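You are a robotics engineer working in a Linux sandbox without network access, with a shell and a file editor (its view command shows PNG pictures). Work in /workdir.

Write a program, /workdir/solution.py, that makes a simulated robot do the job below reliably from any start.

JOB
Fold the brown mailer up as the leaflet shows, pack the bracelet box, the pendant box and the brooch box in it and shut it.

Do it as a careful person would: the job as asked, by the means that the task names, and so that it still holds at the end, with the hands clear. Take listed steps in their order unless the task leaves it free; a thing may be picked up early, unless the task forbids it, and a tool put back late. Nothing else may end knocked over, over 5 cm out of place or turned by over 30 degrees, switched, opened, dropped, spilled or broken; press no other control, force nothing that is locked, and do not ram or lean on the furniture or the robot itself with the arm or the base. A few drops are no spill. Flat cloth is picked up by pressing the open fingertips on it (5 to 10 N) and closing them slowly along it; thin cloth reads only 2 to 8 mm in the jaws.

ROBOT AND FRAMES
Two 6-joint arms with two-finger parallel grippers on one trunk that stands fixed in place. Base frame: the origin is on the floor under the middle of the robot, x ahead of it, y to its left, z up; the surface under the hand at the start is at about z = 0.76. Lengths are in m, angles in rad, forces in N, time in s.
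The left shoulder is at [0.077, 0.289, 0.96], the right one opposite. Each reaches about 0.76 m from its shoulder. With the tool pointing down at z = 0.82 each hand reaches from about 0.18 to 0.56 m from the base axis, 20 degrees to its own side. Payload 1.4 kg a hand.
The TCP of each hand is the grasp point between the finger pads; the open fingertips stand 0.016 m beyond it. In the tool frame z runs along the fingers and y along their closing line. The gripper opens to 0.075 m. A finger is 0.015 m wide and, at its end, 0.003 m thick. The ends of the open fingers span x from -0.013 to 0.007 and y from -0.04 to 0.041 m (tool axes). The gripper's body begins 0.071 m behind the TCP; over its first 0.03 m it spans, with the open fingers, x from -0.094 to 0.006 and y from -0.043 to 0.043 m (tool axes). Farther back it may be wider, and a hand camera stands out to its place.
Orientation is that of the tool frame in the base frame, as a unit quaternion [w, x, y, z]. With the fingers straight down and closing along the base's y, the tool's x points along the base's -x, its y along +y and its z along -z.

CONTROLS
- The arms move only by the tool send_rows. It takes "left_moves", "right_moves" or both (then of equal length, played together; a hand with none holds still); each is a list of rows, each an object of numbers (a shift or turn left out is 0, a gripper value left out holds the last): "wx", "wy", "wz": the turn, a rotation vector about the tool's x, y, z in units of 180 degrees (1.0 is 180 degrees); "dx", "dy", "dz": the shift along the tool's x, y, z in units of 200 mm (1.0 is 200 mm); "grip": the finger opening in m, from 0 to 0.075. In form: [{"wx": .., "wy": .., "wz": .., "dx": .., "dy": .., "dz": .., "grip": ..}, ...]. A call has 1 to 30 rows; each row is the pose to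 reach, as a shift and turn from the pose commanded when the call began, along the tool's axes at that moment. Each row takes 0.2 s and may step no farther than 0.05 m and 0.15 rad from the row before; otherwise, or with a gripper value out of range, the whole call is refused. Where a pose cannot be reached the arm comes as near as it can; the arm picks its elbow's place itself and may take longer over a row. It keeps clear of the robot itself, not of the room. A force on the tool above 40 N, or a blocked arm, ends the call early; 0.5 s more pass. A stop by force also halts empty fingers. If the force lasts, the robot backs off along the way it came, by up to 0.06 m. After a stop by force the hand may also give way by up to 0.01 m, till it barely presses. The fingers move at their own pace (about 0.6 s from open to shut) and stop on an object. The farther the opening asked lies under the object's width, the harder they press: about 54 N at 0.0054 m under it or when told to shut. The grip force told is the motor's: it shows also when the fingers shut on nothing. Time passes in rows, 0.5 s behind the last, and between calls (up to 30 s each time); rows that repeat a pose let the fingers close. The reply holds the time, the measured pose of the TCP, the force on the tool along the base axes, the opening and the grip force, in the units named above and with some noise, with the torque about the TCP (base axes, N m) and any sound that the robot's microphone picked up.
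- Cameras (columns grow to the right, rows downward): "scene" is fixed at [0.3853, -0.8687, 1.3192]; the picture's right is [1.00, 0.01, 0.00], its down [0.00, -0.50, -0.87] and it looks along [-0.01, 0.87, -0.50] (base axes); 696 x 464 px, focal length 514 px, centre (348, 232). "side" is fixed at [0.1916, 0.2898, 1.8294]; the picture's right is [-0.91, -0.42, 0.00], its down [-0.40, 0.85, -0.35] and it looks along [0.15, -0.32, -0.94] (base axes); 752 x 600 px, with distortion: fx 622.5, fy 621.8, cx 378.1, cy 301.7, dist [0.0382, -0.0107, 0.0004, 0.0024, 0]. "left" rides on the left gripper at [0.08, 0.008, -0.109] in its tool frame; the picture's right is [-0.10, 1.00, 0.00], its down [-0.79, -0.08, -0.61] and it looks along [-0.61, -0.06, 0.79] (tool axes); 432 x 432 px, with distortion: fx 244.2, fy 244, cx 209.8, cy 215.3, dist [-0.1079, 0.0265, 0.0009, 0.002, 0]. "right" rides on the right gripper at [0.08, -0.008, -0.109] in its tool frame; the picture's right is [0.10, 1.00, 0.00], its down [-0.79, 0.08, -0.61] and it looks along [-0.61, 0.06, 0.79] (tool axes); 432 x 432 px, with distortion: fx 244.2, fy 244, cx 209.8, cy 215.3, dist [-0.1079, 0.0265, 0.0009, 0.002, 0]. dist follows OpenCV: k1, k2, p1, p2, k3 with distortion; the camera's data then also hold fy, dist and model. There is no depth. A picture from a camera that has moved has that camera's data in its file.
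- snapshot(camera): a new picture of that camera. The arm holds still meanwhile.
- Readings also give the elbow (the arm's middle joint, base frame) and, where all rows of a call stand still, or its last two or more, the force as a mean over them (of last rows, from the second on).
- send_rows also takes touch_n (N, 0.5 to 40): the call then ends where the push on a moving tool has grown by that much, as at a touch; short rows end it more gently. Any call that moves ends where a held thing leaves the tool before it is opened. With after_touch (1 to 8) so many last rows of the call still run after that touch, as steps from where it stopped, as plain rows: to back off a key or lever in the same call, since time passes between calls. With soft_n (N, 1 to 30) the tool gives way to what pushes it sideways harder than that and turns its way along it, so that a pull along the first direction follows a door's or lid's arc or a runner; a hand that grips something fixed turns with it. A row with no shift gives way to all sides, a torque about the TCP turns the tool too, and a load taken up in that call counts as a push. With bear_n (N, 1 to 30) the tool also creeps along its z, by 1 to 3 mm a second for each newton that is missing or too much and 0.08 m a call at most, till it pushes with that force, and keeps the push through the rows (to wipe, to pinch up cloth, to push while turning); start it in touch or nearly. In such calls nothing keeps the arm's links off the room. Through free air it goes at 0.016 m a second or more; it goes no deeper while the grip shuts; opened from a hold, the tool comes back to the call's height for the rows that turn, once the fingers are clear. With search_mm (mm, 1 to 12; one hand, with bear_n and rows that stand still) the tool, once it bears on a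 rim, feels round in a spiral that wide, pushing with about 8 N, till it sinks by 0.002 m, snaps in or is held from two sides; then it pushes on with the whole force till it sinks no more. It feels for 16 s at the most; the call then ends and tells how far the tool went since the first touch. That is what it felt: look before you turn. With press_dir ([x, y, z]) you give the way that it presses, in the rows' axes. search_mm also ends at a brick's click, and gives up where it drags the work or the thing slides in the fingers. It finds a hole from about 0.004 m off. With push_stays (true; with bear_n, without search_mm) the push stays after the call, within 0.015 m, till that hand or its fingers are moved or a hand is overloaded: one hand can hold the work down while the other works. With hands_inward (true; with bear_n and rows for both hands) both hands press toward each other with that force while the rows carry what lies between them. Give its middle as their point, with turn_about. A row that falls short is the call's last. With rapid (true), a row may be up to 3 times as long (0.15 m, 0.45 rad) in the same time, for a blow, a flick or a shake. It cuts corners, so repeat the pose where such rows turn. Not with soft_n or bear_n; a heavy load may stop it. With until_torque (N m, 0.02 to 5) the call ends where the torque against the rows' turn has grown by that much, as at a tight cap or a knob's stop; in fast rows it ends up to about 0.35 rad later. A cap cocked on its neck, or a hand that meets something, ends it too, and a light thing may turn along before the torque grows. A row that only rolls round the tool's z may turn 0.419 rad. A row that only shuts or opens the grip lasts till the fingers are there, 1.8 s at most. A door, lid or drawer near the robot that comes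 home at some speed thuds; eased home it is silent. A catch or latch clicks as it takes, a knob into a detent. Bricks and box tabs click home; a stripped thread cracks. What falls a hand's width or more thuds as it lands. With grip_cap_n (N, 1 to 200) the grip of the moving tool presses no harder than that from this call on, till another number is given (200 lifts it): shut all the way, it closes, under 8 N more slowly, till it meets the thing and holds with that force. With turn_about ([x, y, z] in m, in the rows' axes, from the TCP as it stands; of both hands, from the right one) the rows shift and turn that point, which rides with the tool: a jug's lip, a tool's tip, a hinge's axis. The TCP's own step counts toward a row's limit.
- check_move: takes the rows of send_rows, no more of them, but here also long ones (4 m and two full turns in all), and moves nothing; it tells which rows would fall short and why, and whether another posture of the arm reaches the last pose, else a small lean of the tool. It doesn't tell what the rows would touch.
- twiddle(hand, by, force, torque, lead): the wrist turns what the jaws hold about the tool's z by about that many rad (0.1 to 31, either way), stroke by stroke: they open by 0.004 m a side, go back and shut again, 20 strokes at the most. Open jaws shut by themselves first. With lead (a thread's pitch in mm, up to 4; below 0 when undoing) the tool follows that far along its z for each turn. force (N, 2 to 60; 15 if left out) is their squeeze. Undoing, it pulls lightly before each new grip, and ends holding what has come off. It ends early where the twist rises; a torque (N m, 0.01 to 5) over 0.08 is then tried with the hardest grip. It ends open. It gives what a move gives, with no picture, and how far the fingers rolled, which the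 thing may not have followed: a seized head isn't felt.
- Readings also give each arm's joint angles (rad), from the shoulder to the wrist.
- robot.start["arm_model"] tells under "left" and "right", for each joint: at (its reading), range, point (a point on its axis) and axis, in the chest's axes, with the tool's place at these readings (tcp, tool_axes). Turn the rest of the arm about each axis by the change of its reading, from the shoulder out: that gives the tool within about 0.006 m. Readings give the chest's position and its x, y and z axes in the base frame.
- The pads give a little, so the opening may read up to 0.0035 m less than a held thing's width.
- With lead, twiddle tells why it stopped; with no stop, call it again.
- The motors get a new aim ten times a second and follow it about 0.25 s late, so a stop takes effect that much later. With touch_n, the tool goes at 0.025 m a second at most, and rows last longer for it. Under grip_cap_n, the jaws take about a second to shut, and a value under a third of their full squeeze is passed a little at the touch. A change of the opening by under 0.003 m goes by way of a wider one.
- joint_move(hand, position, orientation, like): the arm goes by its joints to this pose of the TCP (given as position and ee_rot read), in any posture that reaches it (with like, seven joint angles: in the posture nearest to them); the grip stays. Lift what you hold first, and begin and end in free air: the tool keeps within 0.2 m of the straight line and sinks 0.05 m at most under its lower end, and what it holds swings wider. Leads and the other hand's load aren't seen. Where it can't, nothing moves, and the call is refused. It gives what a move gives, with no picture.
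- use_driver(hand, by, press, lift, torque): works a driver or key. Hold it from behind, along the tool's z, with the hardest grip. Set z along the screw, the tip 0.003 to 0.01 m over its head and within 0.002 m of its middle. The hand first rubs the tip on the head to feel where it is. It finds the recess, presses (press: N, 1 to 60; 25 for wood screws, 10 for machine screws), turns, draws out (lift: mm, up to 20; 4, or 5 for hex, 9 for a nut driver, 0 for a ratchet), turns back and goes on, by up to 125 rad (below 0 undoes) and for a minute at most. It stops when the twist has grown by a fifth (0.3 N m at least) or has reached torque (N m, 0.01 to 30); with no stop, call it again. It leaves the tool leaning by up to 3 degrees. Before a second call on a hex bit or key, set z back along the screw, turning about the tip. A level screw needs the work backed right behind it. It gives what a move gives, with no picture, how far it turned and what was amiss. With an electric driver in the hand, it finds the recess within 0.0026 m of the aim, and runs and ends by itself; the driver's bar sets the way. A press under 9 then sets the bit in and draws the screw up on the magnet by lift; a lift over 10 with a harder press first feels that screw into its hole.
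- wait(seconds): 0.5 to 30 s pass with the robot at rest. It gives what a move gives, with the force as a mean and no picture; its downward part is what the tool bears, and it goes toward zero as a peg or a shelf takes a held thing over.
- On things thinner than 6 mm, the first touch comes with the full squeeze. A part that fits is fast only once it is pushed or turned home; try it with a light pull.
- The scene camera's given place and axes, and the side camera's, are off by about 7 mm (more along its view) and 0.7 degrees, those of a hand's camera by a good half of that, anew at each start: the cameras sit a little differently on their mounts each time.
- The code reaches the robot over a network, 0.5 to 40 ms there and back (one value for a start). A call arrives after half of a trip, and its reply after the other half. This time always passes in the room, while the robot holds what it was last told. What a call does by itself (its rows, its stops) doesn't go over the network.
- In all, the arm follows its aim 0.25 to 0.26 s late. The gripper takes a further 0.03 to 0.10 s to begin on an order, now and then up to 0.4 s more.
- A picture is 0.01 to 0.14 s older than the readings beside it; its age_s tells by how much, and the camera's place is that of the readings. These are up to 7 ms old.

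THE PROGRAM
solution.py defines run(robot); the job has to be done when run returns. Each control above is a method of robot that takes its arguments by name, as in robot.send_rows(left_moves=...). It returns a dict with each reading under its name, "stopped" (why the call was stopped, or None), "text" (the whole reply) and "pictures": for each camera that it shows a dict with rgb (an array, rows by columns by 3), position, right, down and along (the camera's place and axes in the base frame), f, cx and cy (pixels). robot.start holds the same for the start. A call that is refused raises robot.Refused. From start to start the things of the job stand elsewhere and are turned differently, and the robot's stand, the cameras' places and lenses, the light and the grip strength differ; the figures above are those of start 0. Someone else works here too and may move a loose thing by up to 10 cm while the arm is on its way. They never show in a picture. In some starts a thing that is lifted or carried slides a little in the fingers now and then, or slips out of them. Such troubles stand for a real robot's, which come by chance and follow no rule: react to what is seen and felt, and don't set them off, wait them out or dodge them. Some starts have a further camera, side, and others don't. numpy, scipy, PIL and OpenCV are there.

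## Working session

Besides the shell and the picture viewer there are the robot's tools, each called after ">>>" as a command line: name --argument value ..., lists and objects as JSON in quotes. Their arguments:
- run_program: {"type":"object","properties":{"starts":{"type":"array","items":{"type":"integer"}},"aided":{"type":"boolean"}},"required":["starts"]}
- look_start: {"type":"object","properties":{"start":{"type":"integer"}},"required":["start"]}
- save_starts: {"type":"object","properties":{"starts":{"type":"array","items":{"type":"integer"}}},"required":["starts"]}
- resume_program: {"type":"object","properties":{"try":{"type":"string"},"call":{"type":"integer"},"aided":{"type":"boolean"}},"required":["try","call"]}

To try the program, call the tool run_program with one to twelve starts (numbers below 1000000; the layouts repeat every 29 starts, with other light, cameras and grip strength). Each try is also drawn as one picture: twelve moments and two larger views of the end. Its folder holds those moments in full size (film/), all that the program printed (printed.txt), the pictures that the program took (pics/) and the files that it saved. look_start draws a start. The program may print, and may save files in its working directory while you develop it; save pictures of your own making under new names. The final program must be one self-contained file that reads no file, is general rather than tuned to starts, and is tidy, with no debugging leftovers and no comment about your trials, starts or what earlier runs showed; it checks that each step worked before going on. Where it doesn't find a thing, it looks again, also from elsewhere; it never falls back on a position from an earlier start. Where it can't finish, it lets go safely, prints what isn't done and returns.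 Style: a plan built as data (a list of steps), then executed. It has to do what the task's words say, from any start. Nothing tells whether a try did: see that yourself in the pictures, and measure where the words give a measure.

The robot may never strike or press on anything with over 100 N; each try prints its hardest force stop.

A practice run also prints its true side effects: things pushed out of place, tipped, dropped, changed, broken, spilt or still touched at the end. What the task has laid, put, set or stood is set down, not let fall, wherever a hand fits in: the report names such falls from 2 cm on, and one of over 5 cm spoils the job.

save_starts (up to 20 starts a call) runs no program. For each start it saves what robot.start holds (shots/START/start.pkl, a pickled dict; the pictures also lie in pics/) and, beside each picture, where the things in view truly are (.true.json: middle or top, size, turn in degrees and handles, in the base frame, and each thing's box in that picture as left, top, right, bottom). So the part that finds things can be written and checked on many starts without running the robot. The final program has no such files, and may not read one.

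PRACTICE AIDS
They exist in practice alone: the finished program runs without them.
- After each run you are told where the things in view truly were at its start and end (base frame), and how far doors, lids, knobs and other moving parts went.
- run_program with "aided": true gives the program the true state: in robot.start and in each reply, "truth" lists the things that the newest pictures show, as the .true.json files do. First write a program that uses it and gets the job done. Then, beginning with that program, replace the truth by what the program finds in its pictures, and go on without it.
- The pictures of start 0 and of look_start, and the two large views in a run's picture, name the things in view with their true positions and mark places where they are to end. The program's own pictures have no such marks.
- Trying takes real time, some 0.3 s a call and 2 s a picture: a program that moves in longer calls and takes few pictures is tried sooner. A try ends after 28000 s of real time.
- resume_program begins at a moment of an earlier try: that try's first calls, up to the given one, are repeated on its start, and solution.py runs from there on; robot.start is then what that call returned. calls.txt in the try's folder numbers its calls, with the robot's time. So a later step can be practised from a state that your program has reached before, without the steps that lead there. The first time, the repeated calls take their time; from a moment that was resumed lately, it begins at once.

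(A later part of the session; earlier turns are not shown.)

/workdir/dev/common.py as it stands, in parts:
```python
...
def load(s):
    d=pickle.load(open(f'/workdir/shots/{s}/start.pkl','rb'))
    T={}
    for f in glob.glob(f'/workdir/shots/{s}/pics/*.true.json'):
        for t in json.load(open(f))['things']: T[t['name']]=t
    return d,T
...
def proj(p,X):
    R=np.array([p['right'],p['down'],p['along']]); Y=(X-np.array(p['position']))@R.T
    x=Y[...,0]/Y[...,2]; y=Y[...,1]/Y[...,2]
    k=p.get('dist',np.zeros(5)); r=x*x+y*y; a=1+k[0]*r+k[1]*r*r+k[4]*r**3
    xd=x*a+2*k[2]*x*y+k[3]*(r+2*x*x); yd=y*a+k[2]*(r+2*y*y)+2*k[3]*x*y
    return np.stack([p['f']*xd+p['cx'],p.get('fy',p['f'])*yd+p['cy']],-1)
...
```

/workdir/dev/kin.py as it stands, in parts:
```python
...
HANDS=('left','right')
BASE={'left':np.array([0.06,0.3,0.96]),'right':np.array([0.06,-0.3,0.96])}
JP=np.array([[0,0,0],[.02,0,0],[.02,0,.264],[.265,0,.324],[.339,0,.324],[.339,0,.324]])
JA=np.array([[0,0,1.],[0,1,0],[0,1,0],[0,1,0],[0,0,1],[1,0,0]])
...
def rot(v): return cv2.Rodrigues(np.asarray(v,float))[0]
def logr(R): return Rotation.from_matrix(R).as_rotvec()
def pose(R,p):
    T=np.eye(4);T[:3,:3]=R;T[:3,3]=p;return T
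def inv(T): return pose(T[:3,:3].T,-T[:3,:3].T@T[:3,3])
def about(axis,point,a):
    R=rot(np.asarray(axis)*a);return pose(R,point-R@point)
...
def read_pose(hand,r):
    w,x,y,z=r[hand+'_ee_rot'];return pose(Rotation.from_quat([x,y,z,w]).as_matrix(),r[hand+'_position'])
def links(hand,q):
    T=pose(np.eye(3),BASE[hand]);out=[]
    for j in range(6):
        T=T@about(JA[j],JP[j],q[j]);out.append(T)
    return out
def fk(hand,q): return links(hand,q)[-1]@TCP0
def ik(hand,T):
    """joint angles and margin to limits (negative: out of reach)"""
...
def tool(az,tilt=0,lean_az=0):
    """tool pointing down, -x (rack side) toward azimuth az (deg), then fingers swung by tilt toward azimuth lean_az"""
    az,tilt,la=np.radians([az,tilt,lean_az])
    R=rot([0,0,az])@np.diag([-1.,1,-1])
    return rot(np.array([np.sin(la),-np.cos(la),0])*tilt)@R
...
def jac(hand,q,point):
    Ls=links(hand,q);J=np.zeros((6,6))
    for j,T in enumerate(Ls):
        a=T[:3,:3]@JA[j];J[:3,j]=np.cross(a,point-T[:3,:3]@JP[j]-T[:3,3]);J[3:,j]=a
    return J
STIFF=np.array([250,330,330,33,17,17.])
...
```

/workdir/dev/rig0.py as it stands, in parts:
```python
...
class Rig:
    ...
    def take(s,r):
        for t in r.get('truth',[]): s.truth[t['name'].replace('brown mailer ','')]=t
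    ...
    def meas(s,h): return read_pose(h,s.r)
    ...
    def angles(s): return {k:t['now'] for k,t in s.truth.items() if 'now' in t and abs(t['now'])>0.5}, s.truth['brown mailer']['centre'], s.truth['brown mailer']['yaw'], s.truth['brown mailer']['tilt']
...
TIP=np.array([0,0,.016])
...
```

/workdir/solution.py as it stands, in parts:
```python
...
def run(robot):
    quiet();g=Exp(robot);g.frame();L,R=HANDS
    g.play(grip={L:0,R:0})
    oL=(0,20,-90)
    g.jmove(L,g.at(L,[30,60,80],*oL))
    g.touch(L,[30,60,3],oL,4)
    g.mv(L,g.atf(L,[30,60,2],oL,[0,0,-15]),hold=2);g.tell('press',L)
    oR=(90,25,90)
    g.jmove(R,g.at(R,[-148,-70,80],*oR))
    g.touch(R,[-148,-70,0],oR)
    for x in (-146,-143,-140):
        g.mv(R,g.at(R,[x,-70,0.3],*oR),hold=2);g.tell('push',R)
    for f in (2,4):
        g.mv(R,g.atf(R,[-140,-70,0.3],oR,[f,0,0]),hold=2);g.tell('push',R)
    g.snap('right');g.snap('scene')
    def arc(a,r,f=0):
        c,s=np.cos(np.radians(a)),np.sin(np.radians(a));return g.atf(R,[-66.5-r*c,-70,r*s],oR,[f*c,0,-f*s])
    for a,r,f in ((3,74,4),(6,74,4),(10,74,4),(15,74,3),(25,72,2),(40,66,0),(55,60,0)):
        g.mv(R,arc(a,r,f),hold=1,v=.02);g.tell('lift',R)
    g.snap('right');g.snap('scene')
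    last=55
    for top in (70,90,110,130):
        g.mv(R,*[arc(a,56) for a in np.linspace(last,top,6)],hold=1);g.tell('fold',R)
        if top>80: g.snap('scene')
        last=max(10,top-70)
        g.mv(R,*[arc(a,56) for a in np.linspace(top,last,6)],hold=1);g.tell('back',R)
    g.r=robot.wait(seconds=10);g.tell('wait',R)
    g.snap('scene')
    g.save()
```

View /workdir/tmp/a.png

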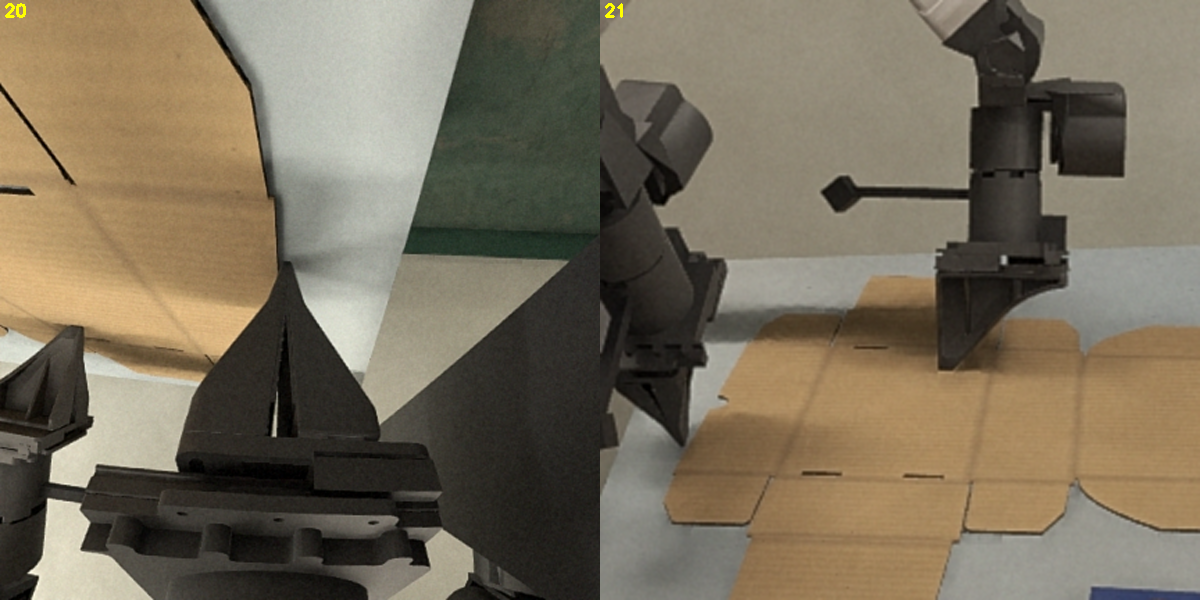

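```bash
cd /workdir/dev; cat > flat0.py <<'EOF'
from common import *; from kin import *
from scipy.optimize import least_squares
half=[(-127.5,0),(-130.4,7),(-137.3,10),(-137.3,105),(-135.8,105),(-133.5,141),(-120,166.5),(-72,166.5),(-68,166.5),(-67.7,179.3),(-64,179.3),(-64,186.1),(-60.7,254.5),(60.7,254.5),(64,186.1),(64,179.3),(67.7,179.3),(68,166.5),(72,166.5),(120,166.5),(133.5,141),(135.8,105),(137.2,105),(137.2,96.5),(140,96.5),(146,116),(158,133),(175,147),(196,158.5),(239,158.5),(260,96.5),(267,96.5),(267,92),(311,92),(321,89),(328,82),(331,72),(331,0)]
def samples(half,step=4):
    P=np.array(half+[(x,-y) for x,y in half[-2:0:-1]],float);pts=[];nor=[]
    for a,b in zip(P,np.roll(P,-1,0)):
        l=np.linalg.norm(b-a)
        if l<6: continue
        n=int(l/step);d=(b-a)/l
        for t in (np.arange(n)+.5)/n: pts.append(a+(b-a)*t);nor.append([-d[1],d[0]])
    return np.c_[np.array(pts)/1000,np.full(len(pts),.0028)],np.c_[nor,np.zeros(len(pts))]
PTS,NOR=samples(half)
def campose(p): 
    u,_,v=np.linalg.svd(np.array([p['right'],p['down'],p['along']]).T);return pose(u@v,p['position'])
def withpose(p,C): return {**p,'right':C[:3,0],'down':C[:3,1],'along':C[:3,2],'position':C[:3,3]}
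def xf(T,P): return P@T[:3,:3].T+T[:3,3]
def delta(x): return pose(rot(x[:3]),x[3:6])
def fitcam(p,M,C=None):
    rgb=cv2.GaussianBlur(p['rgb'].astype('f4'),(0,0),0.7)
    b=(rgb[...,0]-rgb[...,2]);ch=np.log((rgb[...,0]+15)/(rgb[...,2]+15));lum=rgb.mean(2)
    dark=cv2.dilate(cv2.erode((lum<62).astype('u1'),np.ones((5,5))),np.ones((11,11))).astype('f4')
    C=campose(p) if C is None else C;C0=C
    X=xf(M,PTS);X2=xf(M,PTS+NOR*.001);X3=xf(M,PTS+np.cross(NOR,[0,0,.001]))
    for W in (30,24,18,12,8,5,3,3):
        q=withpose(p,C);Y=xf(inv(C),X);uv=proj(q,X);t=proj(q,X3)-uv;n=np.c_[-t[:,1],t[:,0]];n/=np.linalg.norm(n,axis=1)[:,None];n*=np.sign((n*(proj(q,X2)-uv)).sum(1))[:,None]
        ok=(Y[:,2]>.03)&(np.abs(Y[:,:2]).max(1)<1.2*Y[:,2])&(uv>3).all(1)&(uv<np.array(ch.shape[::-1])-4).all(1)
        s=np.arange(-W-2,W+2.1,.5);G=(uv[:,None]+n[:,None]*s[None,:,None]).astype('f4')
        g=lambda im:cv2.remap(im,G[...,0],G[...,1],cv2.INTER_LINEAR,borderMode=cv2.BORDER_REPLICATE)
        v=g(ch);sc=(v[:,1:-7]-v[:,7:-1])*(g(dark)[:,4:-4]<.5);s=s[4:-4]
        k=(np.minimum(sc,.45)+.05*sc-.15*np.abs(s)/W).argmax(1);i=np.arange(len(k));ok&=sc[i,k]>.2
        v=g(b);gr=np.maximum(v[:,3:-5]-v[:,5:-3],0)**2*(np.abs(s[None]-s[k][:,None])<2.1);off=(gr*s).sum(1)/(gr.sum(1)+1e-9)
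        tgt=uv+n*off[:,None]
        def res(x):
            Cn=C@delta(x);D=inv(C0)@Cn
            return np.r_[((proj(withpose(p,Cn),X[ok])-tgt[ok])*n[ok]).sum(1),logr(D[:3,:3])*W,D[:3,3]*W*W]
        r=least_squares(res,np.zeros(6),loss='cauchy',f_scale=W/6,x_scale=[1,1,1,.3,.3,.3]);C=C@delta(r.x)
    e=r.fun[:-6];inl=np.abs(e)<1.2
    return C,dict(X=PTS[ok][inl],uv=tgt[ok][inl],n=n[ok][inl],rms=e[inl].std(),N=inl.sum(),tot=ok.sum(),idx=np.where(ok)[0],e=e)
def mpose(s):
    x,y,th=np.load('poses.npy')[s%29];return pose(rot([0,0,th+.002]),[x,y,.76])
if __name__=='__main__':
    out={};acc=0;wt=0
    U,V=np.meshgrid(np.arange(-150,345,0.25),np.arange(265,-265.1,-0.25));Pg=np.dstack([U/1000,V/1000,U*0+.0028]).astype('f4')
    for s in (3,5,10):
        M=mpose(s);out[s]=[]
        for e in pickle.load(open(f'../runs/005_start{s}/log.pkl','rb')):
            if e['cam'] not in HANDS: continue
            C,o=fitcam(e['pic'],M);out[s].append((e,C,o))
        print(s,[(int(o['N']),int(o['tot'])) for e,C,o in out[s]],np.mean([o['rms'] for e,C,o in out[s]]))
    pickle.dump(out,open('cal.pkl','wb'))
    for e,C,o in out[3]+out[10]:
        if o['N']<150: continue
        M=mpose(3 if any(e is x[0] for x in out[3]) else 10)
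        X=xf(M,Pg[::4,::4]);Y=xf(inv(C),X);uv=proj(withpose(e['pic'],C),X).astype('f4');w=((Y[...,2]>.03)&(np.abs(Y[...,:2]).max(2)<1.2*Y[...,2]))/np.linalg.norm(Y,axis=2)**6
        up=lambda a:cv2.warpAffine(a.astype('f4'),np.array([[4.,0,0],[0,4,0]]),U.shape[::-1])
        uv=up(uv);im=cv2.remap(e['pic']['rgb'],uv[...,0],uv[...,1],cv2.INTER_CUBIC).astype('f4')
        w=up(w)*cv2.remap(cv2.erode(cv2.dilate((e['pic']['rgb'].mean(2)>70).astype('f4'),np.ones((5,5))),np.ones((11,11))),uv[...,0],uv[...,1],1)
        acc=acc+im*w[...,None];wt=wt+w
    acc=acc+acc[::-1];wt=wt+wt[::-1];im=np.ascontiguousarray((acc/(wt[...,None]+1e-9)).astype('u1')[:1080,:,::-1]);cv2.imwrite('avg.png',im)
    cv2.polylines(im,[np.array([((x+150)*4,(265-y)*4) for x,y in half]).round().astype('i4')],False,(0,0,255));cv2.imwrite('../tmp/a.png',im)
EOF
time python3 flat0.py
```

```text
3 [(247, 254), (160, 162), (128, 130), (193, 195), (181, 189), (150, 152), (146, 148), (245, 248), (162, 164), (126, 128), (263, 263), (248, 256), (186, 186), (198, 199), (313, 315), (193, 195), (208, 218), (200, 200), (314, 317), (209, 215), (123, 125), (248, 252), (229, 229), (206, 206), (283, 283), (219, 224), (179, 185), (256, 261), (192, 192), (310, 310), (293, 293), (268, 268), (140, 142), (271, 284), (300, 300), (188, 194), (237, 237), (196, 196), (233, 233), (191, 195), (200, 200), (176, 176), (215, 215), (226, 226)] 0.2451188001799192
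5 [(281, 285), (160, 162), (174, 180), (195, 197), (149, 152), (171, 173), (249, 252), (136, 139), (136, 138), (270, 270), (246, 252), (282, 296), (200, 203), (190, 190), (335, 335), (213, 216), (220, 228), (209, 209), (342, 342), (286, 289), (139, 146), (260, 264), (229, 230), (214, 214), (257, 257), (212, 217), (197, 204), (236, 236), (196, 196), (283, 283), (239, 239), (240, 250), (288, 289), (181, 187), (230, 230), (206, 206), (241, 241), (208, 209), (211, 211), (298, 304), (267, 269), (175, 175), (139, 142), (177, 177)] 0.23434151640071796
10 [(223, 235), (158, 158), (155, 157), (225, 238), (155, 155), (141, 143), (276, 285), (190, 198), (144, 146), (251, 251), (177, 180), (271, 274), (219, 224), (198, 212), (345, 348), (227, 247), (174, 188), (190, 195), (375, 387), (241, 256), (253, 253), (150, 152), (166, 177), (259, 261), (217, 224), (184, 186), (253, 258), (204, 205), (260, 272), (311, 312), (299, 303), (212, 224), (224, 224), (204, 204), (192, 193), (192, 195), (286, 286), (162, 165), (165, 168), (180, 182), (279, 282), (331, 332), (203, 203), (353, 360)] 0.24813299074844897
real	0m16.435s
user	0m19.031s
sys	0m1.642s
```

View /workdir/tmp/a.png

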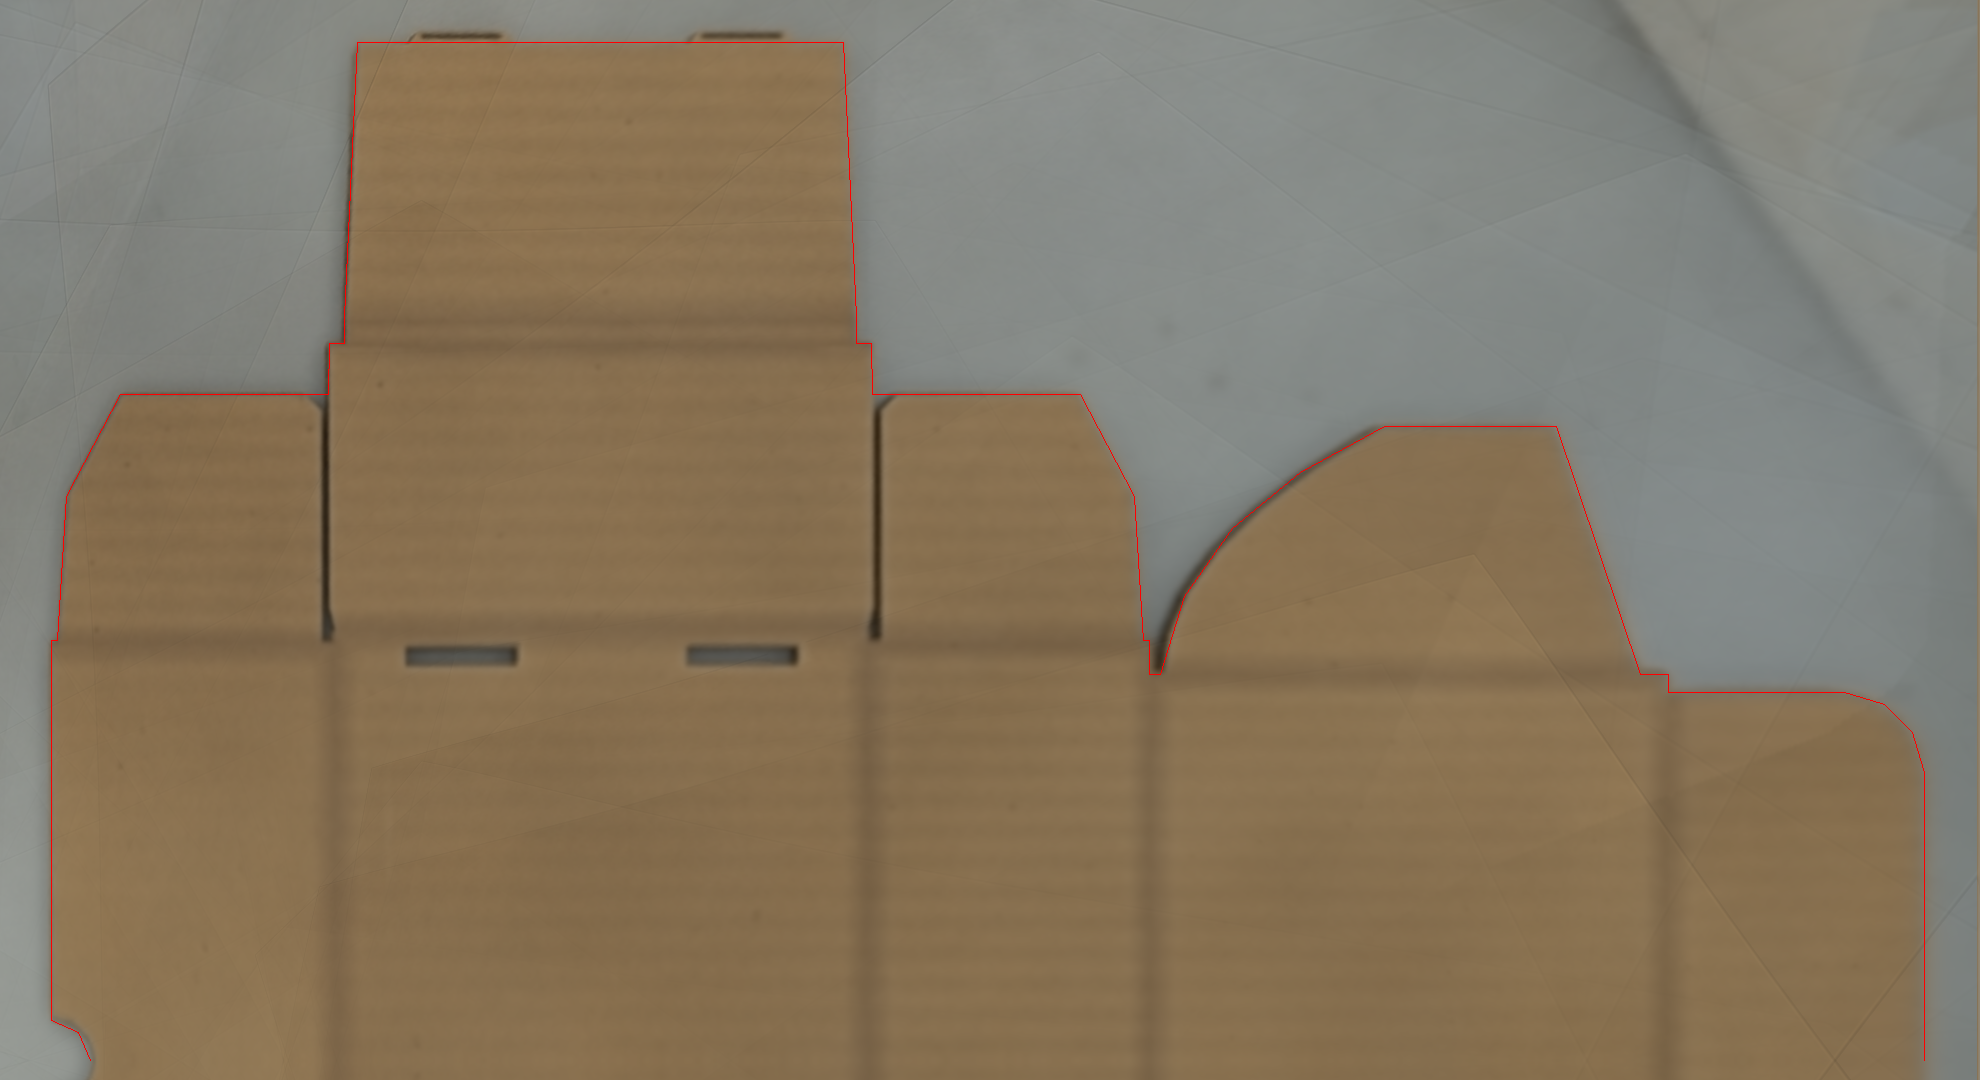

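```bash
cd /workdir/dev; cat > calfit.py <<'EOF'
from flat0 import *
out=pickle.load(open('cal.pkl','rb'))
MASS=[(1,1.47,[.02,0,.13]),(2,.98,[.14,0,.318]),(3,.47,[.32,0,.378]),(4,.40,[.375,0,.328]),(5,.7,[.42,0,.324])]
def grav(h,q):
    Ls=links(h,q);tau=np.zeros(6)
    for k,m,c in MASS:
        tau[:k+1]+=(jac(h,q,xf(Ls[k],np.array(c)))[2]*-9.81*m)[:k+1]
    return tau
def fit(h,D,use,show=False):
    Q=[ik(h,read_pose(h,e['r']))[0] for e,C,o in D]
    mount=np.mean([inv(read_pose(h,e['r']))@campose(e['pic']) for e,C,o in D],0);mount[:3,:3]=rot(logr(mount[:3,:3]))
    Q=[ik(h,campose(e['pic'])@inv(mount))[0] for e,C,o in D];G=[grav(h,q) for q in Q]
    sig=np.r_[[.05]*6,[.007]*3,[.004]*3,np.array([0,.01,.01,.03,.03,0])*('c' in use),np.array([0,0,0,.01,.01,0])*('b' in use),np.array([.01]*3+[.004]*3)*('B' in use),np.array([.003]*4)*('l' in use)]
    def model(x,q,g):
        qq=q+x[:6]+x[12:18]*g+x[18:24]*np.tanh(g/.05);T=fk(h,qq);Ls=links(h,qq)
        T[:3,3]+=Ls[1][:3,2]*x[30]+Ls[2][:3,0]*x[31]+Ls[3][:3,0]*x[32]+Ls[0][:3,1]*x[33]
        B=pose(np.eye(3),BASE[h]);return B@delta(x[24:30])@inv(B)@T
    def res(u):
        x=u*sig;r=[]
        for q,g,(e,C,o) in zip(Q,G,D):
            T=model(x,q,g);Tm=C@inv(mount@delta(x[6:12]));p=np.array([0,0,.12,1])
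            r+=[((Tm-T)@p)[:3]*1000,logr(Tm[:3,:3]@T[:3,:3].T)*200]
        return np.r_[np.concatenate(r),u*.5]
    r=least_squares(res,np.zeros(len(sig)),loss='soft_l1');x=r.x*sig;E=r.fun[:-len(sig)].reshape(-1,6)
    print(h,use,'rms',E.std(0).round(2),'off',(x[:6]*1000).round(),'mount',(x[6:12]*1000).round(1),'c',(x[13:17]*1000).round(1),'b',(x[21:23]*1000).round(1),(x[24:]*1000).round(1) if 'B' in use else '')
    if show:
        print(mount)
        for q,g,(e,C,o) in zip(Q,G,D):
            print(((ik(h,C@inv(mount@delta(x[6:12])))[0]-q)*1000).round(),g.round(2),((q-ik(h,e['cmd'][h])[0])*1000).round())
if __name__=='__main__':
  for s in out:
    for h in HANDS:
        D=[d for d in out[s] if d[0]['cam']==h]
        for use in ('','cb','cbBl'): fit(h,D,use,s==5 and h=='right' and use=='cb')
EOF
time python3 calfit.py | tr -s ' '
```

```text
left rms [1.85 3.34 1.68 0.95 1.08 0.63] off [ 21. 27. -28. 38. -8. -9.] mount [-5.5 4.2 2. 2.2 3.1 1. ] c [0. 0. 0. 0.] b [0. 0.] 
left cb rms [0.78 3.07 1.44 0.91 1.01 0.62] off [ 21. 49. -49. 42. -7. -10.] mount [-5.5 1.6 0.1 2.8 2.6 0.9] c [ -1.7 2. 7.1 -15.8] b [2.6 0.8] 
left cbBl rms [0.41 0.69 0.54 0.49 0.6 0.54] off [ 8. 12. 9. 40. -19. -20.] mount [-8. 1.2 -1. 3.3 4.9 0.6] c [ 0.8 -1.1 13.2 5.2] b [-0.3 3.4] [ 0.3 -25.3 0.3 12.7 0.9 -4.8 -0.8 -2.2 0.6 -1.2]
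right rms [1.15 1.34 1.05 0.42 0.44 0.85] off [ 10. 18. -15. 2. -23. -55.] mount [-2.3 -3.2 -3.6 -0.2 1.2 -4.2] c [0. 0. 0. 0.] b [0. 0.] 
right cb rms [1.29 1.07 0.9 0.46 0.51 0.85] off [ 10. 15. -34. 1. -23. -55.] mount [-2.2 -3. -3.6 -0.2 0.7 -3.5] c [ 0.2 3.2 3.4 -4.7] b [0. 0.6] 
right cbBl rms [0.81 0.54 0.56 0.41 0.43 0.6 ] off [ 1. 30. -23. 1. -12. -60.] mount [-2.2 -1.6 -2.2 -0.8 0.2 -2.7] c [-0.4 1.8 -0.5 17.9] b [ 0. -0.9] [ -2.2 -14.9 0. 0.9 3. -3. 0.1 -1.9 -4.4 2.2]
left rms [1.14 1.8 0.74 1.15 0.67 0.66] off [ 6. 12. -7. -1. -13. 21.] mount [ 5.1 -3. -2.3 0.8 -0.5 -3.8] c [0. 0. 0. 0.] b [0. 0.] 
left cb rms [0.64 1.49 0.91 0.95 0.55 0.64] off [ 6. 14. -14. 1. -12. 21.] mount [ 5.7 -4. -2.9 0.8 -1. -3.1] c [ -0.2 0.5 6.5 -12.1] b [2.1 2.4] 
left cbBl rms [0.3 0.57 0.59 0.6 0.49 0.58] off [ 5. 12. 3. 3. -16. 21.] mount [ 6.2 -4.9 -3.8 1.1 0.9 -3.2] c [ 0.7 -0.3 10.2 4.2] b [0.2 3.5] [ -1.5 -21.3 0.2 4.6 -1.1 -3.1 -0.4 -1.8 0.5 -1.7]
right rms [2.96 2.8 3.19 1.37 1.26 1.36] off [ 33. -30. 72. -99. -34. 77.] mount [-4.5 -5.8 -3.8 3.3 -0.5 0.2] c [0. 0. 0. 0.] b [0. 0.] 
right cb rms [2.42 2.54 2.14 1.61 1.45 1.38] off [ 32. -106. 90. -97. -33. 77.] mount [-4.1 -7.4 -4.9 3.7 -2.6 4.2] c [ 5.4 -1.6 8.8 -3.8] b [-2.8 4.9] 
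[[ 0.0961 -0.7872 -0.6092 0.0801]
 [ 0.9954 0.0754 0.0596 -0.0079]
 [-0.001 -0.6121 0.7908 -0.1096]
 [ 0. 0. 0. 1. ]]
[ 41. -71. 145. -134. -42. 77.] [ 0. 12.21 5.9 0.81 0.2 0. ] [ -3. -16. 32. -15. 4. -7.]
[ 29. -83. 157. -138. -40. 75.] [ 0. 12.62 5.9 0.77 -0.02 -0. ] [-2. -5. 13. -6. 0. -3.]
[ 38. -76. 147. -131. -40. 70.] [ 0. 11.98 6.06 1.03 0.05 0. ] [ -4. -4. 15. -10. 7. -6.]
[ 15. -104. 184. -161. -30. 69.] [ 0. 12.32 5.72 0.58 -0.37 0. ] [-1. 7. -8. 2. -6. -1.]
[ 35. -60. 104. -112. -31. 90.] [ 0. 11.26 5.39 0.26 -0.01 -0. ] [-6. 7. -5. -2. 4. -7.]
[ 37. -57. 68. -86. -48. 71.] [ 0. 7.08 5.19 1.23 -0.1 -0. ] [-0. 2. -7. 7. -0. -2.]
[ 35. -51. 106. -120. -40. 64.] [ 0. 11.91 5.94 1. 0.2 0. ] [ 3. -2. 7. -9. 3. -2.]
[ 35. -52. 75. -88. -43. 73.] [ 0. 9.96 5.93 0.97 -0.1 -0. ] [ 2. 0. 8. -9. -5. 3.]
[ 38. -48. 71. -88. -47. 82.] [ 0. 9.85 5.9 0.77 -0.18 0. ] [ 1. -7. 9. -6. -3. 2.]
[ 35. -63. 113. -120. -46. 83.] [ 0. 11.5 5.85 0.71 -0.08 -0. ] [-1. -2. -1. 4. 2. -4.]
[ 33. -94. 169. -140. -39. 70.] [ 0. 12. 5.89 0.89 -0.12 0. ] [ 1. -5. 13. -7. 1. 1.]
[ 35. -50. 94. -100. -36. 88.] [ 0. 11.84 5.61 0.49 0.13 0. ] [-0. -7. 7. -6. 6. -4.]
[ 31. -62. 107. -115. -38. 63.] [ 0. 10.95 6.19 1.09 -0.19 -0. ] [ -3. -2. 1. 9. -0. -10.]
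[ 32. -34. 63. -80. -42. 57.] [ 0. 10.96 6.13 1.38 0.01 0. ] [ 1. -8. 7. 0. -1. 7.]
[ 49. -42. 84. -97. -42. 99.] [ 0. 11.24 5.35 0.26 -0. 0. ] [ 7. 9. -13. 5. -3. 10.]
[ 42. -52. 103. -101. -37. 93.] [ 0. 11.94 5.57 0.46 0.22 0. ] [-2. -4. 1. 1. 7. -6.]
[ 40. -48. 81. -104. -43. 88.] [ 0. 10.41 5.44 0.39 -0.25 -0. ] [ 2. 0. -1. 1. -4. 5.]
[ 45. -47. 60. -80. -43. 97.] [ 0. 8.51 5.69 0.57 -0.01 -0. ] [-1. 4. -0. -2. 3. -5.]
[ 43. -27. 57. -77. -40. 97.] [ 0. 10.82 5.56 0.42 0.1 -0. ] [-1. -4. 9. -6. 3. -1.]
[ 32. -59. 86. -100. -28. 87.] [ 0. 9.63 5.44 0.34 -0.06 0. ] [ 1. -1. 2. -1. -1. -1.]
[ 44. -45. 109. -126. -41. 103.] [ 0. 11.56 5.43 0.3 0. -0. ] [ 0. -7. 10. -6. 2. 4.]
[ 49. -22. 57. -79. -43. 99.] [ 0. 11.57 5.44 0.31 0.11 0. ] [ -0. -14. 23. -9. 6. -0.]
right cbBl rms [0.91 0.59 0.76 0.56 0.43 0.8 ] off [ 5. 30. -14. -70. -12. 59.] mount [-0.3 -3.6 -2.9 3.3 0.9 1.5] c [0.2 0.6 1.4 8.3] b [-2.3 0.6] [ -6.1 -27. 0.2 -16.1 -0.1 -3.4 -1.1 -2.9 -2.5 1.2]
left rms [3.02 4.79 3.01 0.95 1.01 0.63] off [ 5. 49. -69. 79. 20. 19.] mount [ 3.2 7.2 5.3 0.2 -1. -4.7] c [0. 0. 0. 0.] b [0. 0.] 
left cb rms [1.02 4.31 1.55 1.09 1.72 0.59] off [ 7. 97. -98. 77. 19. 20.] mount [ 0.7 5.4 4.1 1.2 -0.8 -6.5] c [ -4.3 4.4 9.2 -37. ] b [0.2 3.1] 
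left cbBl rms [0.66 0.59 0.7 0.47 0.57 0.55] off [-1. 20. 6. 59. 13. 13.] mount [-0.6 4.2 2.3 2. 1.5 -7.2] c [ 0.3 -0. 10.4 5.9] b [-0.9 3. ] [ -0.6 -23.8 -0.1 17.8 -2. -5.3 -2.3 -1.4 -2.9 -1.6]
right rms [1.09 1.05 1.26 0.67 0.69 0.62] off [ 5. 11. -1. -14. -8. -18.] mount [ 7.5 2.2 1.7 -0.5 -6.1 4.5] c [0. 0. 0. 0.] b [0. 0.] 
right cb rms [1.21 0.93 1.08 0.6 0.69 0.64] off [ 5. -0. -13. -13. -8. -18.] mount [ 7.8 2. 1.4 -0.4 -6.6 5.6] c [ 0.7 2.4 2.5 -5.5] b [-0.5 2. ] 
right cbBl rms [0.75 0.84 0.73 0.43 0.45 0.46] off [ -5. 5. 6. -12. 2. -25.] mount [ 6.3 2.7 1.8 -0.5 -7. 6.1] c [ 1. 0.6 1.2 15.8] b [-0.5 0.8] [ 6.2 -20. -0.2 -2.3 4.5 -1.9 -0.4 0.5 -1.1 0.1]
real	0m33.275s
user	0m33.385s
sys	0m0.078s
```

```bash
cd /workdir/dev; cat > calfit2.py <<'EOF'
from calfit import *
def prep(h,D):
    mount=np.mean([inv(read_pose(h,e['r']))@campose(e['pic']) for e,C,o in D],0);mount[:3,:3]=rot(logr(mount[:3,:3]))
    Q=[ik(h,campose(e['pic'])@inv(mount))[0] for e,C,o in D];G=[grav(h,q) for q in Q];Wt=[]
    return mount,Q,G
def info(e,C,o,M):
    f=lambda x:((proj(withpose(e['pic'],C@delta(x)),xf(M,o['X']))-o['uv'])*o['n']).sum(1)
    J=np.array([(f(d*1e-5)-f(d*0))/1e-5 for d in np.eye(6)]).T
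    return np.linalg.cholesky(J.T@J/len(J)).T
names={'o':(6,.05),'m':(6,.005),'c':(4,.01),'b':(5,.01),'R':(2,.02),'T':(3,.02),'l':(4,.004),'s':(6,.03),'t':(3,.02),'k':(6,.02),'f':(1,.01),'q':(6,.03),'d':(6,.5)}
def fit2(s,h,use,pr=True):
    D=[d for d in out[s] if d[0]['cam']==h];mount,Q,G=prep(h,D);Wt=[info(*d,mpose(s)) for d in D];qm=np.mean(Q,0)
    DQ=[q-ik(h,d[0]['cmd'][h])[0] for q,d in zip(Q,D)]
    def unpack(u):
        P={k:np.zeros(n) for k,(n,_) in names.items()};i=0
        for k in use: P[k]=u[i:i+names[k][0]]*names[k][1];i+=names[k][0]
        return P
    def model(P,q,g,dq):
        qq=q+P['o']+np.r_[0,P['c'],0]*g+np.r_[0,P['b']]*np.tanh(g/.05)+P['s']*(q-qm)+P['q']*(q-qm)**2+P['d']*dq
        T=pose(np.eye(3),BASE[h])@delta(np.r_[P['R'],0,P['T']]);k=P['k'];l=P['l']
        ex=[np.zeros(6),[k[0],0,0,0,l[3],0],[k[1],0,k[2],0,0,l[0]],[k[3],0,0,l[1],0,0],[k[4],0,0,l[2],0,0],[0,k[5],0,0,0,0]]
        for j in range(6):
            if 'k' in use or 'l' in use: B=pose(np.eye(3),JP[j]);T=T@B@delta(np.array(ex[j],float))@inv(B)
            T=T@about(JA[j],JP[j],qq[j])
        return T@TCP0@mount@delta(P['m'])
    def res(u):
        P=unpack(u);r=[]
        for q,g,dq,W,(e,C,o) in zip(Q,G,DQ,Wt,D):
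            E=inv(C)@model(P,q,g,dq);r.append(W@np.r_[cv2.Rodrigues(E[:3,:3])[0].ravel(),E[:3,3]])
        return np.r_[np.concatenate(r),u*.15]
    r=least_squares(res,np.zeros(sum(names[k][0] for k in use)),max_nfev=5);P=unpack(r.x);rms=np.sqrt((r.fun[:6*len(D)]**2).sum()/len(D))
    if pr: print(s,h[0],use,'%.2f'%rms,*[f'{k}{(P[k]*1000).round(1)}' for k in use])
    return rms
if __name__=='__main__':
  for use in ('om','omT','omR','omRT','oms','omsq','omRTc','omRTcb','omRTcs','omRTcl','omRTck','omRTcd','omTcskl'):
    print(use,np.round([fit2(s,h,use,False) for s in out for h in HANDS],2))
EOF
time python3 calfit2.py | tr -s ' '
```

```text
om [2.34 0.93 1.33 2.36 3.28 0.91]
omT [1.17 0.84 1.02 1.25 1. 0.81]
omR [1.69 0.73 0.93 2.08 2.43 0.79]
omRT [0.73 0.59 0.68 0.68 0.7 0.65]
oms [1.41 0.89 0.95 1.72 1.52 0.86]
omsq [1.27 0.86 0.86 1.63 1.46 0.84]
omRTc [0.56 0.53 0.53 0.63 0.56 0.61]
omRTcb [0.52 0.53 0.48 0.62 0.51 0.6 ]
omRTcs [0.55 0.52 0.51 0.6 0.55 0.6 ]
omRTcl [0.55 0.53 0.52 0.6 0.55 0.6 ]
omRTck [0.54 0.5 0.5 0.6 0.55 0.58]
omRTcd [0.51 0.5 0.5 0.59 0.5 0.51]
omTcskl [0.69 0.57 0.57 0.88 0.57 0.66]
real	0m31.547s
user	0m31.573s
sys	0m0.092s
```

```bash
cd /workdir/dev; python3 -c "
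from calfit2 import *
for use in ('omRTcbd',):
  [fit2(s,h,use) for h in HANDS for s in out]
" | tr -s ' '
```

```text
3 l omRTcbd 0.49 o[ 6.4 12.3 3.8 38.4 -19.6 -22.2] m[-8.8 0.2 -0.6 3.4 4.1 1.7] R[ -0.8 -30.1] T[10. 1.5 -4.3] c[ 0.9 0.4 11. 7.5] b[0.5 0.4 0. 2.4 0. ] d[353.5 146.1 116.3 41.2 338.5 258. ]
5 l omRTcbd 0.46 o[ 3.2 13.9 0.6 2.1 -18.5 19.4] m[ 6.9 -4.6 -3.4 0.9 0.5 -1.9] R[ -2.4 -28.2] T[ 2.2 -1.1 -3. ] c[0.8 0.5 9.4 7.8] b[ 0.5 0. 0.8 2.7 -0. ] d[235.6 22.3 24. 4. 149.7 241.4]
10 l omRTcbd 0.44 o[-6.2 19.9 4.9 59.4 10.8 9.5] m[-1.7 3.2 2.5 2.4 0.9 -5.4] R[ -0.5 -30.2] T[16. -2.6 -3.4] c[ 0.5 0.5 11.9 8.1] b[ 0.7 0.2 -0.5 3.6 -0. ] d[648.4 118.2 61.2 -64.3 177.6 196.2]
3 r omRTcbd 0.49 o[ 0.3 -1.3 -3. -1.8 -13.2 -60.7] m[-0.8 -1.2 -1.4 -0.8 0.3 -1.7] R[ -4.4 -13.1] T[-1.4 5.1 -0.3] c[ 0.8 0.7 5.8 18.9] b[-0.1 -0.3 0.4 -1. 0. ] d[136.5 175.7 204.2 306.2 101.1 102.4]
5 r omRTcbd 0.59 o[ 3.9 15.7 -4.7 -64.6 -13.3 57.7] m[-0.3 -2.9 -1.7 3. -0.3 3. ] R[ 0.5 -34.1] T[-18.7 0.3 -2.5] c[1.1 0.4 3.2 7.2] b[ 0.4 -0.1 -2.6 0.9 -0. ] d[127.9 164.1 190.2 236.8 380.4 6.9]
10 r omRTcbd 0.50 o[ -6.3 0.7 6.5 -11.9 -0.1 -26.7] m[ 6.5 3.5 2.6 -0.6 -6.3 6.2] R[ 1.6 -14.8] T[-4.1 4.8 -2.1] c[ 1. -0.3 4.6 6.2] b[-0.1 -0.1 -0.5 1.2 0. ] d[437. 221.9 277.6 358.8 -83. 478.1]
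```

```bash
cd /workdir/dev; cat > tips.py <<'EOF'
from calfit2 import *
def findtip(p,uv):
    u,v=np.round(uv).astype(int);a=cv2.resize(p['rgb'][v-26:v+30,u-24:u+24].mean(2).astype('f4'),None,fx=4,fy=4,interpolation=cv2.INTER_CUBIC)
    lo,hi=np.percentile(a,2),np.percentile(a,60)
    m=cv2.morphologyEx((a<(lo+hi)/2).astype('u1'),cv2.MORPH_OPEN,cv2.getStructuringElement(cv2.MORPH_ELLIPSE,(11,11)))
    n,l,st,_=cv2.connectedComponentsWithStats(m);ys,xs=np.nonzero(l==1+st[1:,4].argmax())
    return np.array([(xs[ys<ys.min()+10].mean()+.5)/4-.5+u-24,(ys.min())/4-.5+v-26])
MM={(3,'left'):[-8.8,0.2,-0.6,3.4,4.1,1.7],(5,'left'):[6.9,-4.6,-3.4,0.9,0.5,-1.9],(10,'left'):[-1.7,3.2,2.5,2.4,0.9,-5.4],(3,'right'):[-0.8,-1.2,-1.4,-0.8,0.3,-1.7],(5,'right'):[-0.3,-2.9,-1.7,3.,-0.3,3.],(10,'right'):[6.5,3.5,2.6,-0.6,-6.3,6.2]}
if __name__=='__main__':
 for h in HANDS:
  for s in out:
    D=[d for d in out[s] if d[0]['cam']==h];mount,Q,G=prep(h,D);Cm=mount@delta(np.array(MM[s,h])/1000);o=[]
    for sg in (-1,1):
        obs=[]
        for op in (.075,.04):
            U=np.array([findtip(e['pic'],proj(withpose(e['pic'],mount),np.array([.002,sg*(op/2+.001),.016]))) for e,C,_ in D if abs(e['r'][h+'_opening']-op)<.002])
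            opm=np.mean([e['r'][h+'_opening'] for e,C,_ in D if abs(e['r'][h+'_opening']-op)<.002])
            C=Cm.copy();C[1,3]-=sg*opm/2;obs.append((withpose(D[0][0]['pic'],C),np.median(U,0)))
            if op>.05: o+=[np.median(U,0).round(1),np.median(np.abs(U-np.median(U,0)),0).round(2)]
        o.append((tri(obs)*1000).round(1))
    print(s,h,*o)
  print(mount)
 acc={h:[] for h in HANDS}
 for s in list(range(29))+[29,44,58,100,257,1003,5004,77777,123456,900001]:
    d,T=load(s)
    for h in HANDS:
        p=d['pictures'][h];m=inv(read_pose(h,d))@campose(p);q=withpose(p,m)
        U=[findtip(p,proj(q,np.array([.002,sg*.0385,.016]))) for sg in (-1,1)]
        acc[h].append(onz(q,U,.016).ravel()*1000)
 for h in HANDS: print(np.median(acc[h],0),np.mean(acc[h],0),np.std(acc[h],0))
EOF
python3 tips.py | tr -s ' '
```

```text
3 left [139.5 182.5] [0.1 0. ] [ 6.3 -1.2 13.2] [271.5 171. ] [0.06 0. ] [ 6.1 1.4 13.5]
5 left [146.1 193.2] [0.05 0. ] [ 5.3 -0.4 14.3] [275.3 182.2] [0.03 0. ] [ 5.6 2.8 14. ]
10 left [143.7 191. ] [0.03 0. ] [ 4.8 -0.4 14.5] [268.9 180.2] [0.04 0. ] [ 4.3 2.7 15.2]
[[-0.0976 -0.7869 -0.6093 0.0791]
 [ 0.9952 -0.0772 -0.0597 0.0082]
 [-0. -0.6122 0.7907 -0.11 ]
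 [ 0. 0. 0. 1. ]]
3 right [146.8 180.5] [0.05 0. ] [ 6.6 -1.4 14.2] [275.5 191.8] [0.07 0. ] [ 6.2 1.5 14.5]
5 right [138.2 182.2] [0.12 0. ] [ 5.6 -1.8 13.8] [272.5 193.5] [0.04 0. ] [ 5.6 1.5 13.6]
10 right [141.6 193.8] [0.06 0. ] [ 6.3 -1.4 12.7] [279.2 204.5] [0.03 0. ] [ 5.9 1.8 13.5]
[[ 0.0973 -0.7868 -0.6094 0.0802]
 [ 0.9953 0.0771 0.0593 -0.008 ]
 [ 0.0003 -0.6123 0.7906 -0.1097]
 [ 0. 0. 0. 1. ]]
[ 4.6031 -40.4098 16. 4.4693 39.374 16. ] [ 5.0856 -39.9361 16. 5.1968 39.2913 16. ] [3.1151 2.3673 0. 3.0709 2.6133 0. ]
[ 5.5787 -41.0061 16. 5.296 40.0066 16. ] [ 7.9224 -40.8723 16. 6.0719 38.6713 16. ] [6.5373 5.0718 0. 4.6868 5.5082 0. ]
```

```bash
cd /workdir/dev; cat >> kin.py <<'EOF'
def xf(T,P): return P@T[:3,:3].T+T[:3,3]
def delta(x): return pose(rot(x[:3]),x[3:6])
MASS=[(1,1.47,[.02,0,.13]),(2,.98,[.14,0,.318]),(3,.47,[.32,0,.378]),(4,.40,[.375,0,.328]),(5,.7,[.42,0,.324])]
def grav(h,q):
    Ls=np.array(links(h,q));tau=np.zeros(6);a=np.einsum('jab,jb->ja',Ls[:,:3,:3],JA);p=np.einsum('jab,jb->ja',Ls[:,:3,:3],JP)+Ls[:,:3,3]
    for k,m,c in MASS:
        d=xf(Ls[k],np.array(c))-p;tau[:k+1]+=(-9.81*m*(a[:,0]*d[:,1]-a[:,1]*d[:,0]))[:k+1]
    return tau
class ArmModel:
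    def __init__(s,h,x=None): s.h=h;s.x=x
    def shift(s): B=pose(np.eye(3),BASE[s.h]);return B@delta(s.x[12:18])@inv(B)
    def true(s,q): return s.shift()@fk(s.h,q+s.x[:6]+s.x[18:24]*grav(s.h,q))
    def motor(s,T,F=np.zeros(3)):
        q=ik(s.h,inv(s.shift())@T)[0];tau=jac(s.h,q,(T@[0,0,.016,1])[:3])[:3].T@F
        return q-s.x[:6]-s.x[18:24]*(grav(s.h,q)-tau)+tau/STIFF
EOF
cat > mkcal.py <<'EOF'
from tips import *
from kin import *
res_={}
for s in out:
  for h in HANDS:
    D=[d for d in out[s] if d[0]['cam']==h];mount,Q,G=prep(h,D);Wt=[info(*d,mpose(s)) for d in D]
    P=np.array([[.0057,sg*.0389,.014] for sg in(-1,1)]);p0=D[0][0]['pic']
    U=np.array([np.median([findtip(e['pic'],proj(withpose(p0,mount),X)) for e,C,_ in D if e['r'][h+'_opening']>.07],0) for X in P])
    mean=np.r_[0,.012,0,0,0,0,[0]*6,0,-.024,0,0,0,-.003,0,.0008,.0004,.008,.008,0];sig=np.r_[.01,.012,.01,.05,.03,.05,[.005]*3,[.004]*3,.004,.01,0,.015,.005,.004,0,.0003,.0005,.004,.004,0]
    def res(u):
        m=ArmModel(h,mean+u*sig);r=[];Cm=mount@delta(m.x[6:12])
        for q,W,(e,C,o) in zip(Q,Wt,D):
            E=inv(C)@m.true(q)@Cm;r.append(W@np.r_[cv2.Rodrigues(E[:3,:3])[0].ravel(),E[:3,3]])
        return np.r_[np.concatenate(r),(proj(withpose(p0,Cm),P)-U).ravel(),u*.25]
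    r=least_squares(res,np.zeros(24),max_nfev=6);res_[s,h]=mean+r.x*sig;print(s,h,(res_[s,h]*1000).round(1),np.sqrt(r.cost*2/22))
pickle.dump(res_,open('models.pkl','wb'))
EOF
python3 mkcal.py | tr -s ' '
cat >> rig0.py <<'EOF'
class Exp2(Exp):
    def frame(s,start):
        x,y,th=np.load('/workdir/dev/poses.npy')[start];s.M=pose(rot([0,0,th+.002]),[x,y,.76]);s.dz={h:0 for h in HANDS}
        X=pickle.load(open('/workdir/dev/models.pkl','rb'));s.model={h:ArmModel(h,X[start,h]) for h in HANDS};s.want={}
    def atf(s,h,p,o,F=(0,0,0)):
        R=tool(*o);T=s.M@pose(R,np.array(p)/1000-R@TIP);T[2,3]+=s.dz[h];s.want[h]=np.round(p,1)
        return fk(h,s.model[h].motor(T,s.M[:3,:3]@F))
    def at(s,h,p,*o): return s.atf(h,p,o)
    def tip(s,h): return np.round((inv(s.M)@s.model[h].true(ik(h,s.meas(h))[0])@[*TIP,1])[:3]*1000-[0,0,s.dz[h]*1000],1)
    def tell(s,tag,h):
        s.take(s.r);a=s.angles()
        print(s.n,tag,h[0],s.want[h],'tip',s.tip(h),'F',s.r.get(h+'_mean force',s.r[h+'_force']),{''.join(w[0] for w in k.split()):v for k,v in a[0].items()},np.round(xf(inv(s.M),np.array(a[1]))*1000),*a[2:])
np.set_printoptions(suppress=True)
EOF
sed -i 's/g=Exp(robot);g.frame()/g=Exp2(robot);g.frame(5)/' ../solution.py
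```

```text
3 left [ 6.2 13. 4.7 37.8 -19.5 -21.6 -8.3 1. -1. 3.3 4.3 1.5 -0.3 -29.5 0. 10.4 1.6 -4.4 0. 0.9 0.4 10.7 16. 0. ] 0.6027394666514106
3 right [ 1.2 1.6 -5.1 1.3 -12.3 -57.7 1.1 -0.8 -3.3 -0.9 1.4 -2.1 -3.4 -15.1 0. -1.4 4.5 -2.2 0. 0.6 0.6 5. 12.9 0. ] 0.5689568846065283
5 left [ 5.2 10. -0.5 3.3 -18.5 26. 7.2 1.3 -6. -1.1 0.5 -1.8 -1.2 -25.4 0. 1.9 -1.2 -3.2 0. 0.9 0.6 11.1 16. 0. ] 0.6213925781622043
5 right [ 4.4 14. -7.9 -67.7 -13.2 56.9 0.8 -4. -1.1 3.3 -0.4 3.7 -2.2 -31.3 0. -19.3 -0.5 -2.5 0. 1. 0.5 4.7 15.1 0. ] 0.6639396938486415
10 left [ -3.7 12.5 6.2 61.3 12.1 17.5 -2. 9.3 -2.2 0.5 0.5 -6.5 -0.4 -25.4 0. 16.6 -2.3 -4.7 0. 0.7 0.3 11.6 17.3 0. ] 0.6543252272085356
10 right [ -4.4 5.5 2.8 -14.7 0.3 -25.7 7.8 2.7 3.1 -0.6 -6.4 6.9 2.4 -16.3 0. -3.8 3.6 -1. 0. 0.8 0.4 5.2 14.2 0. ] 0.6580442890435538
```

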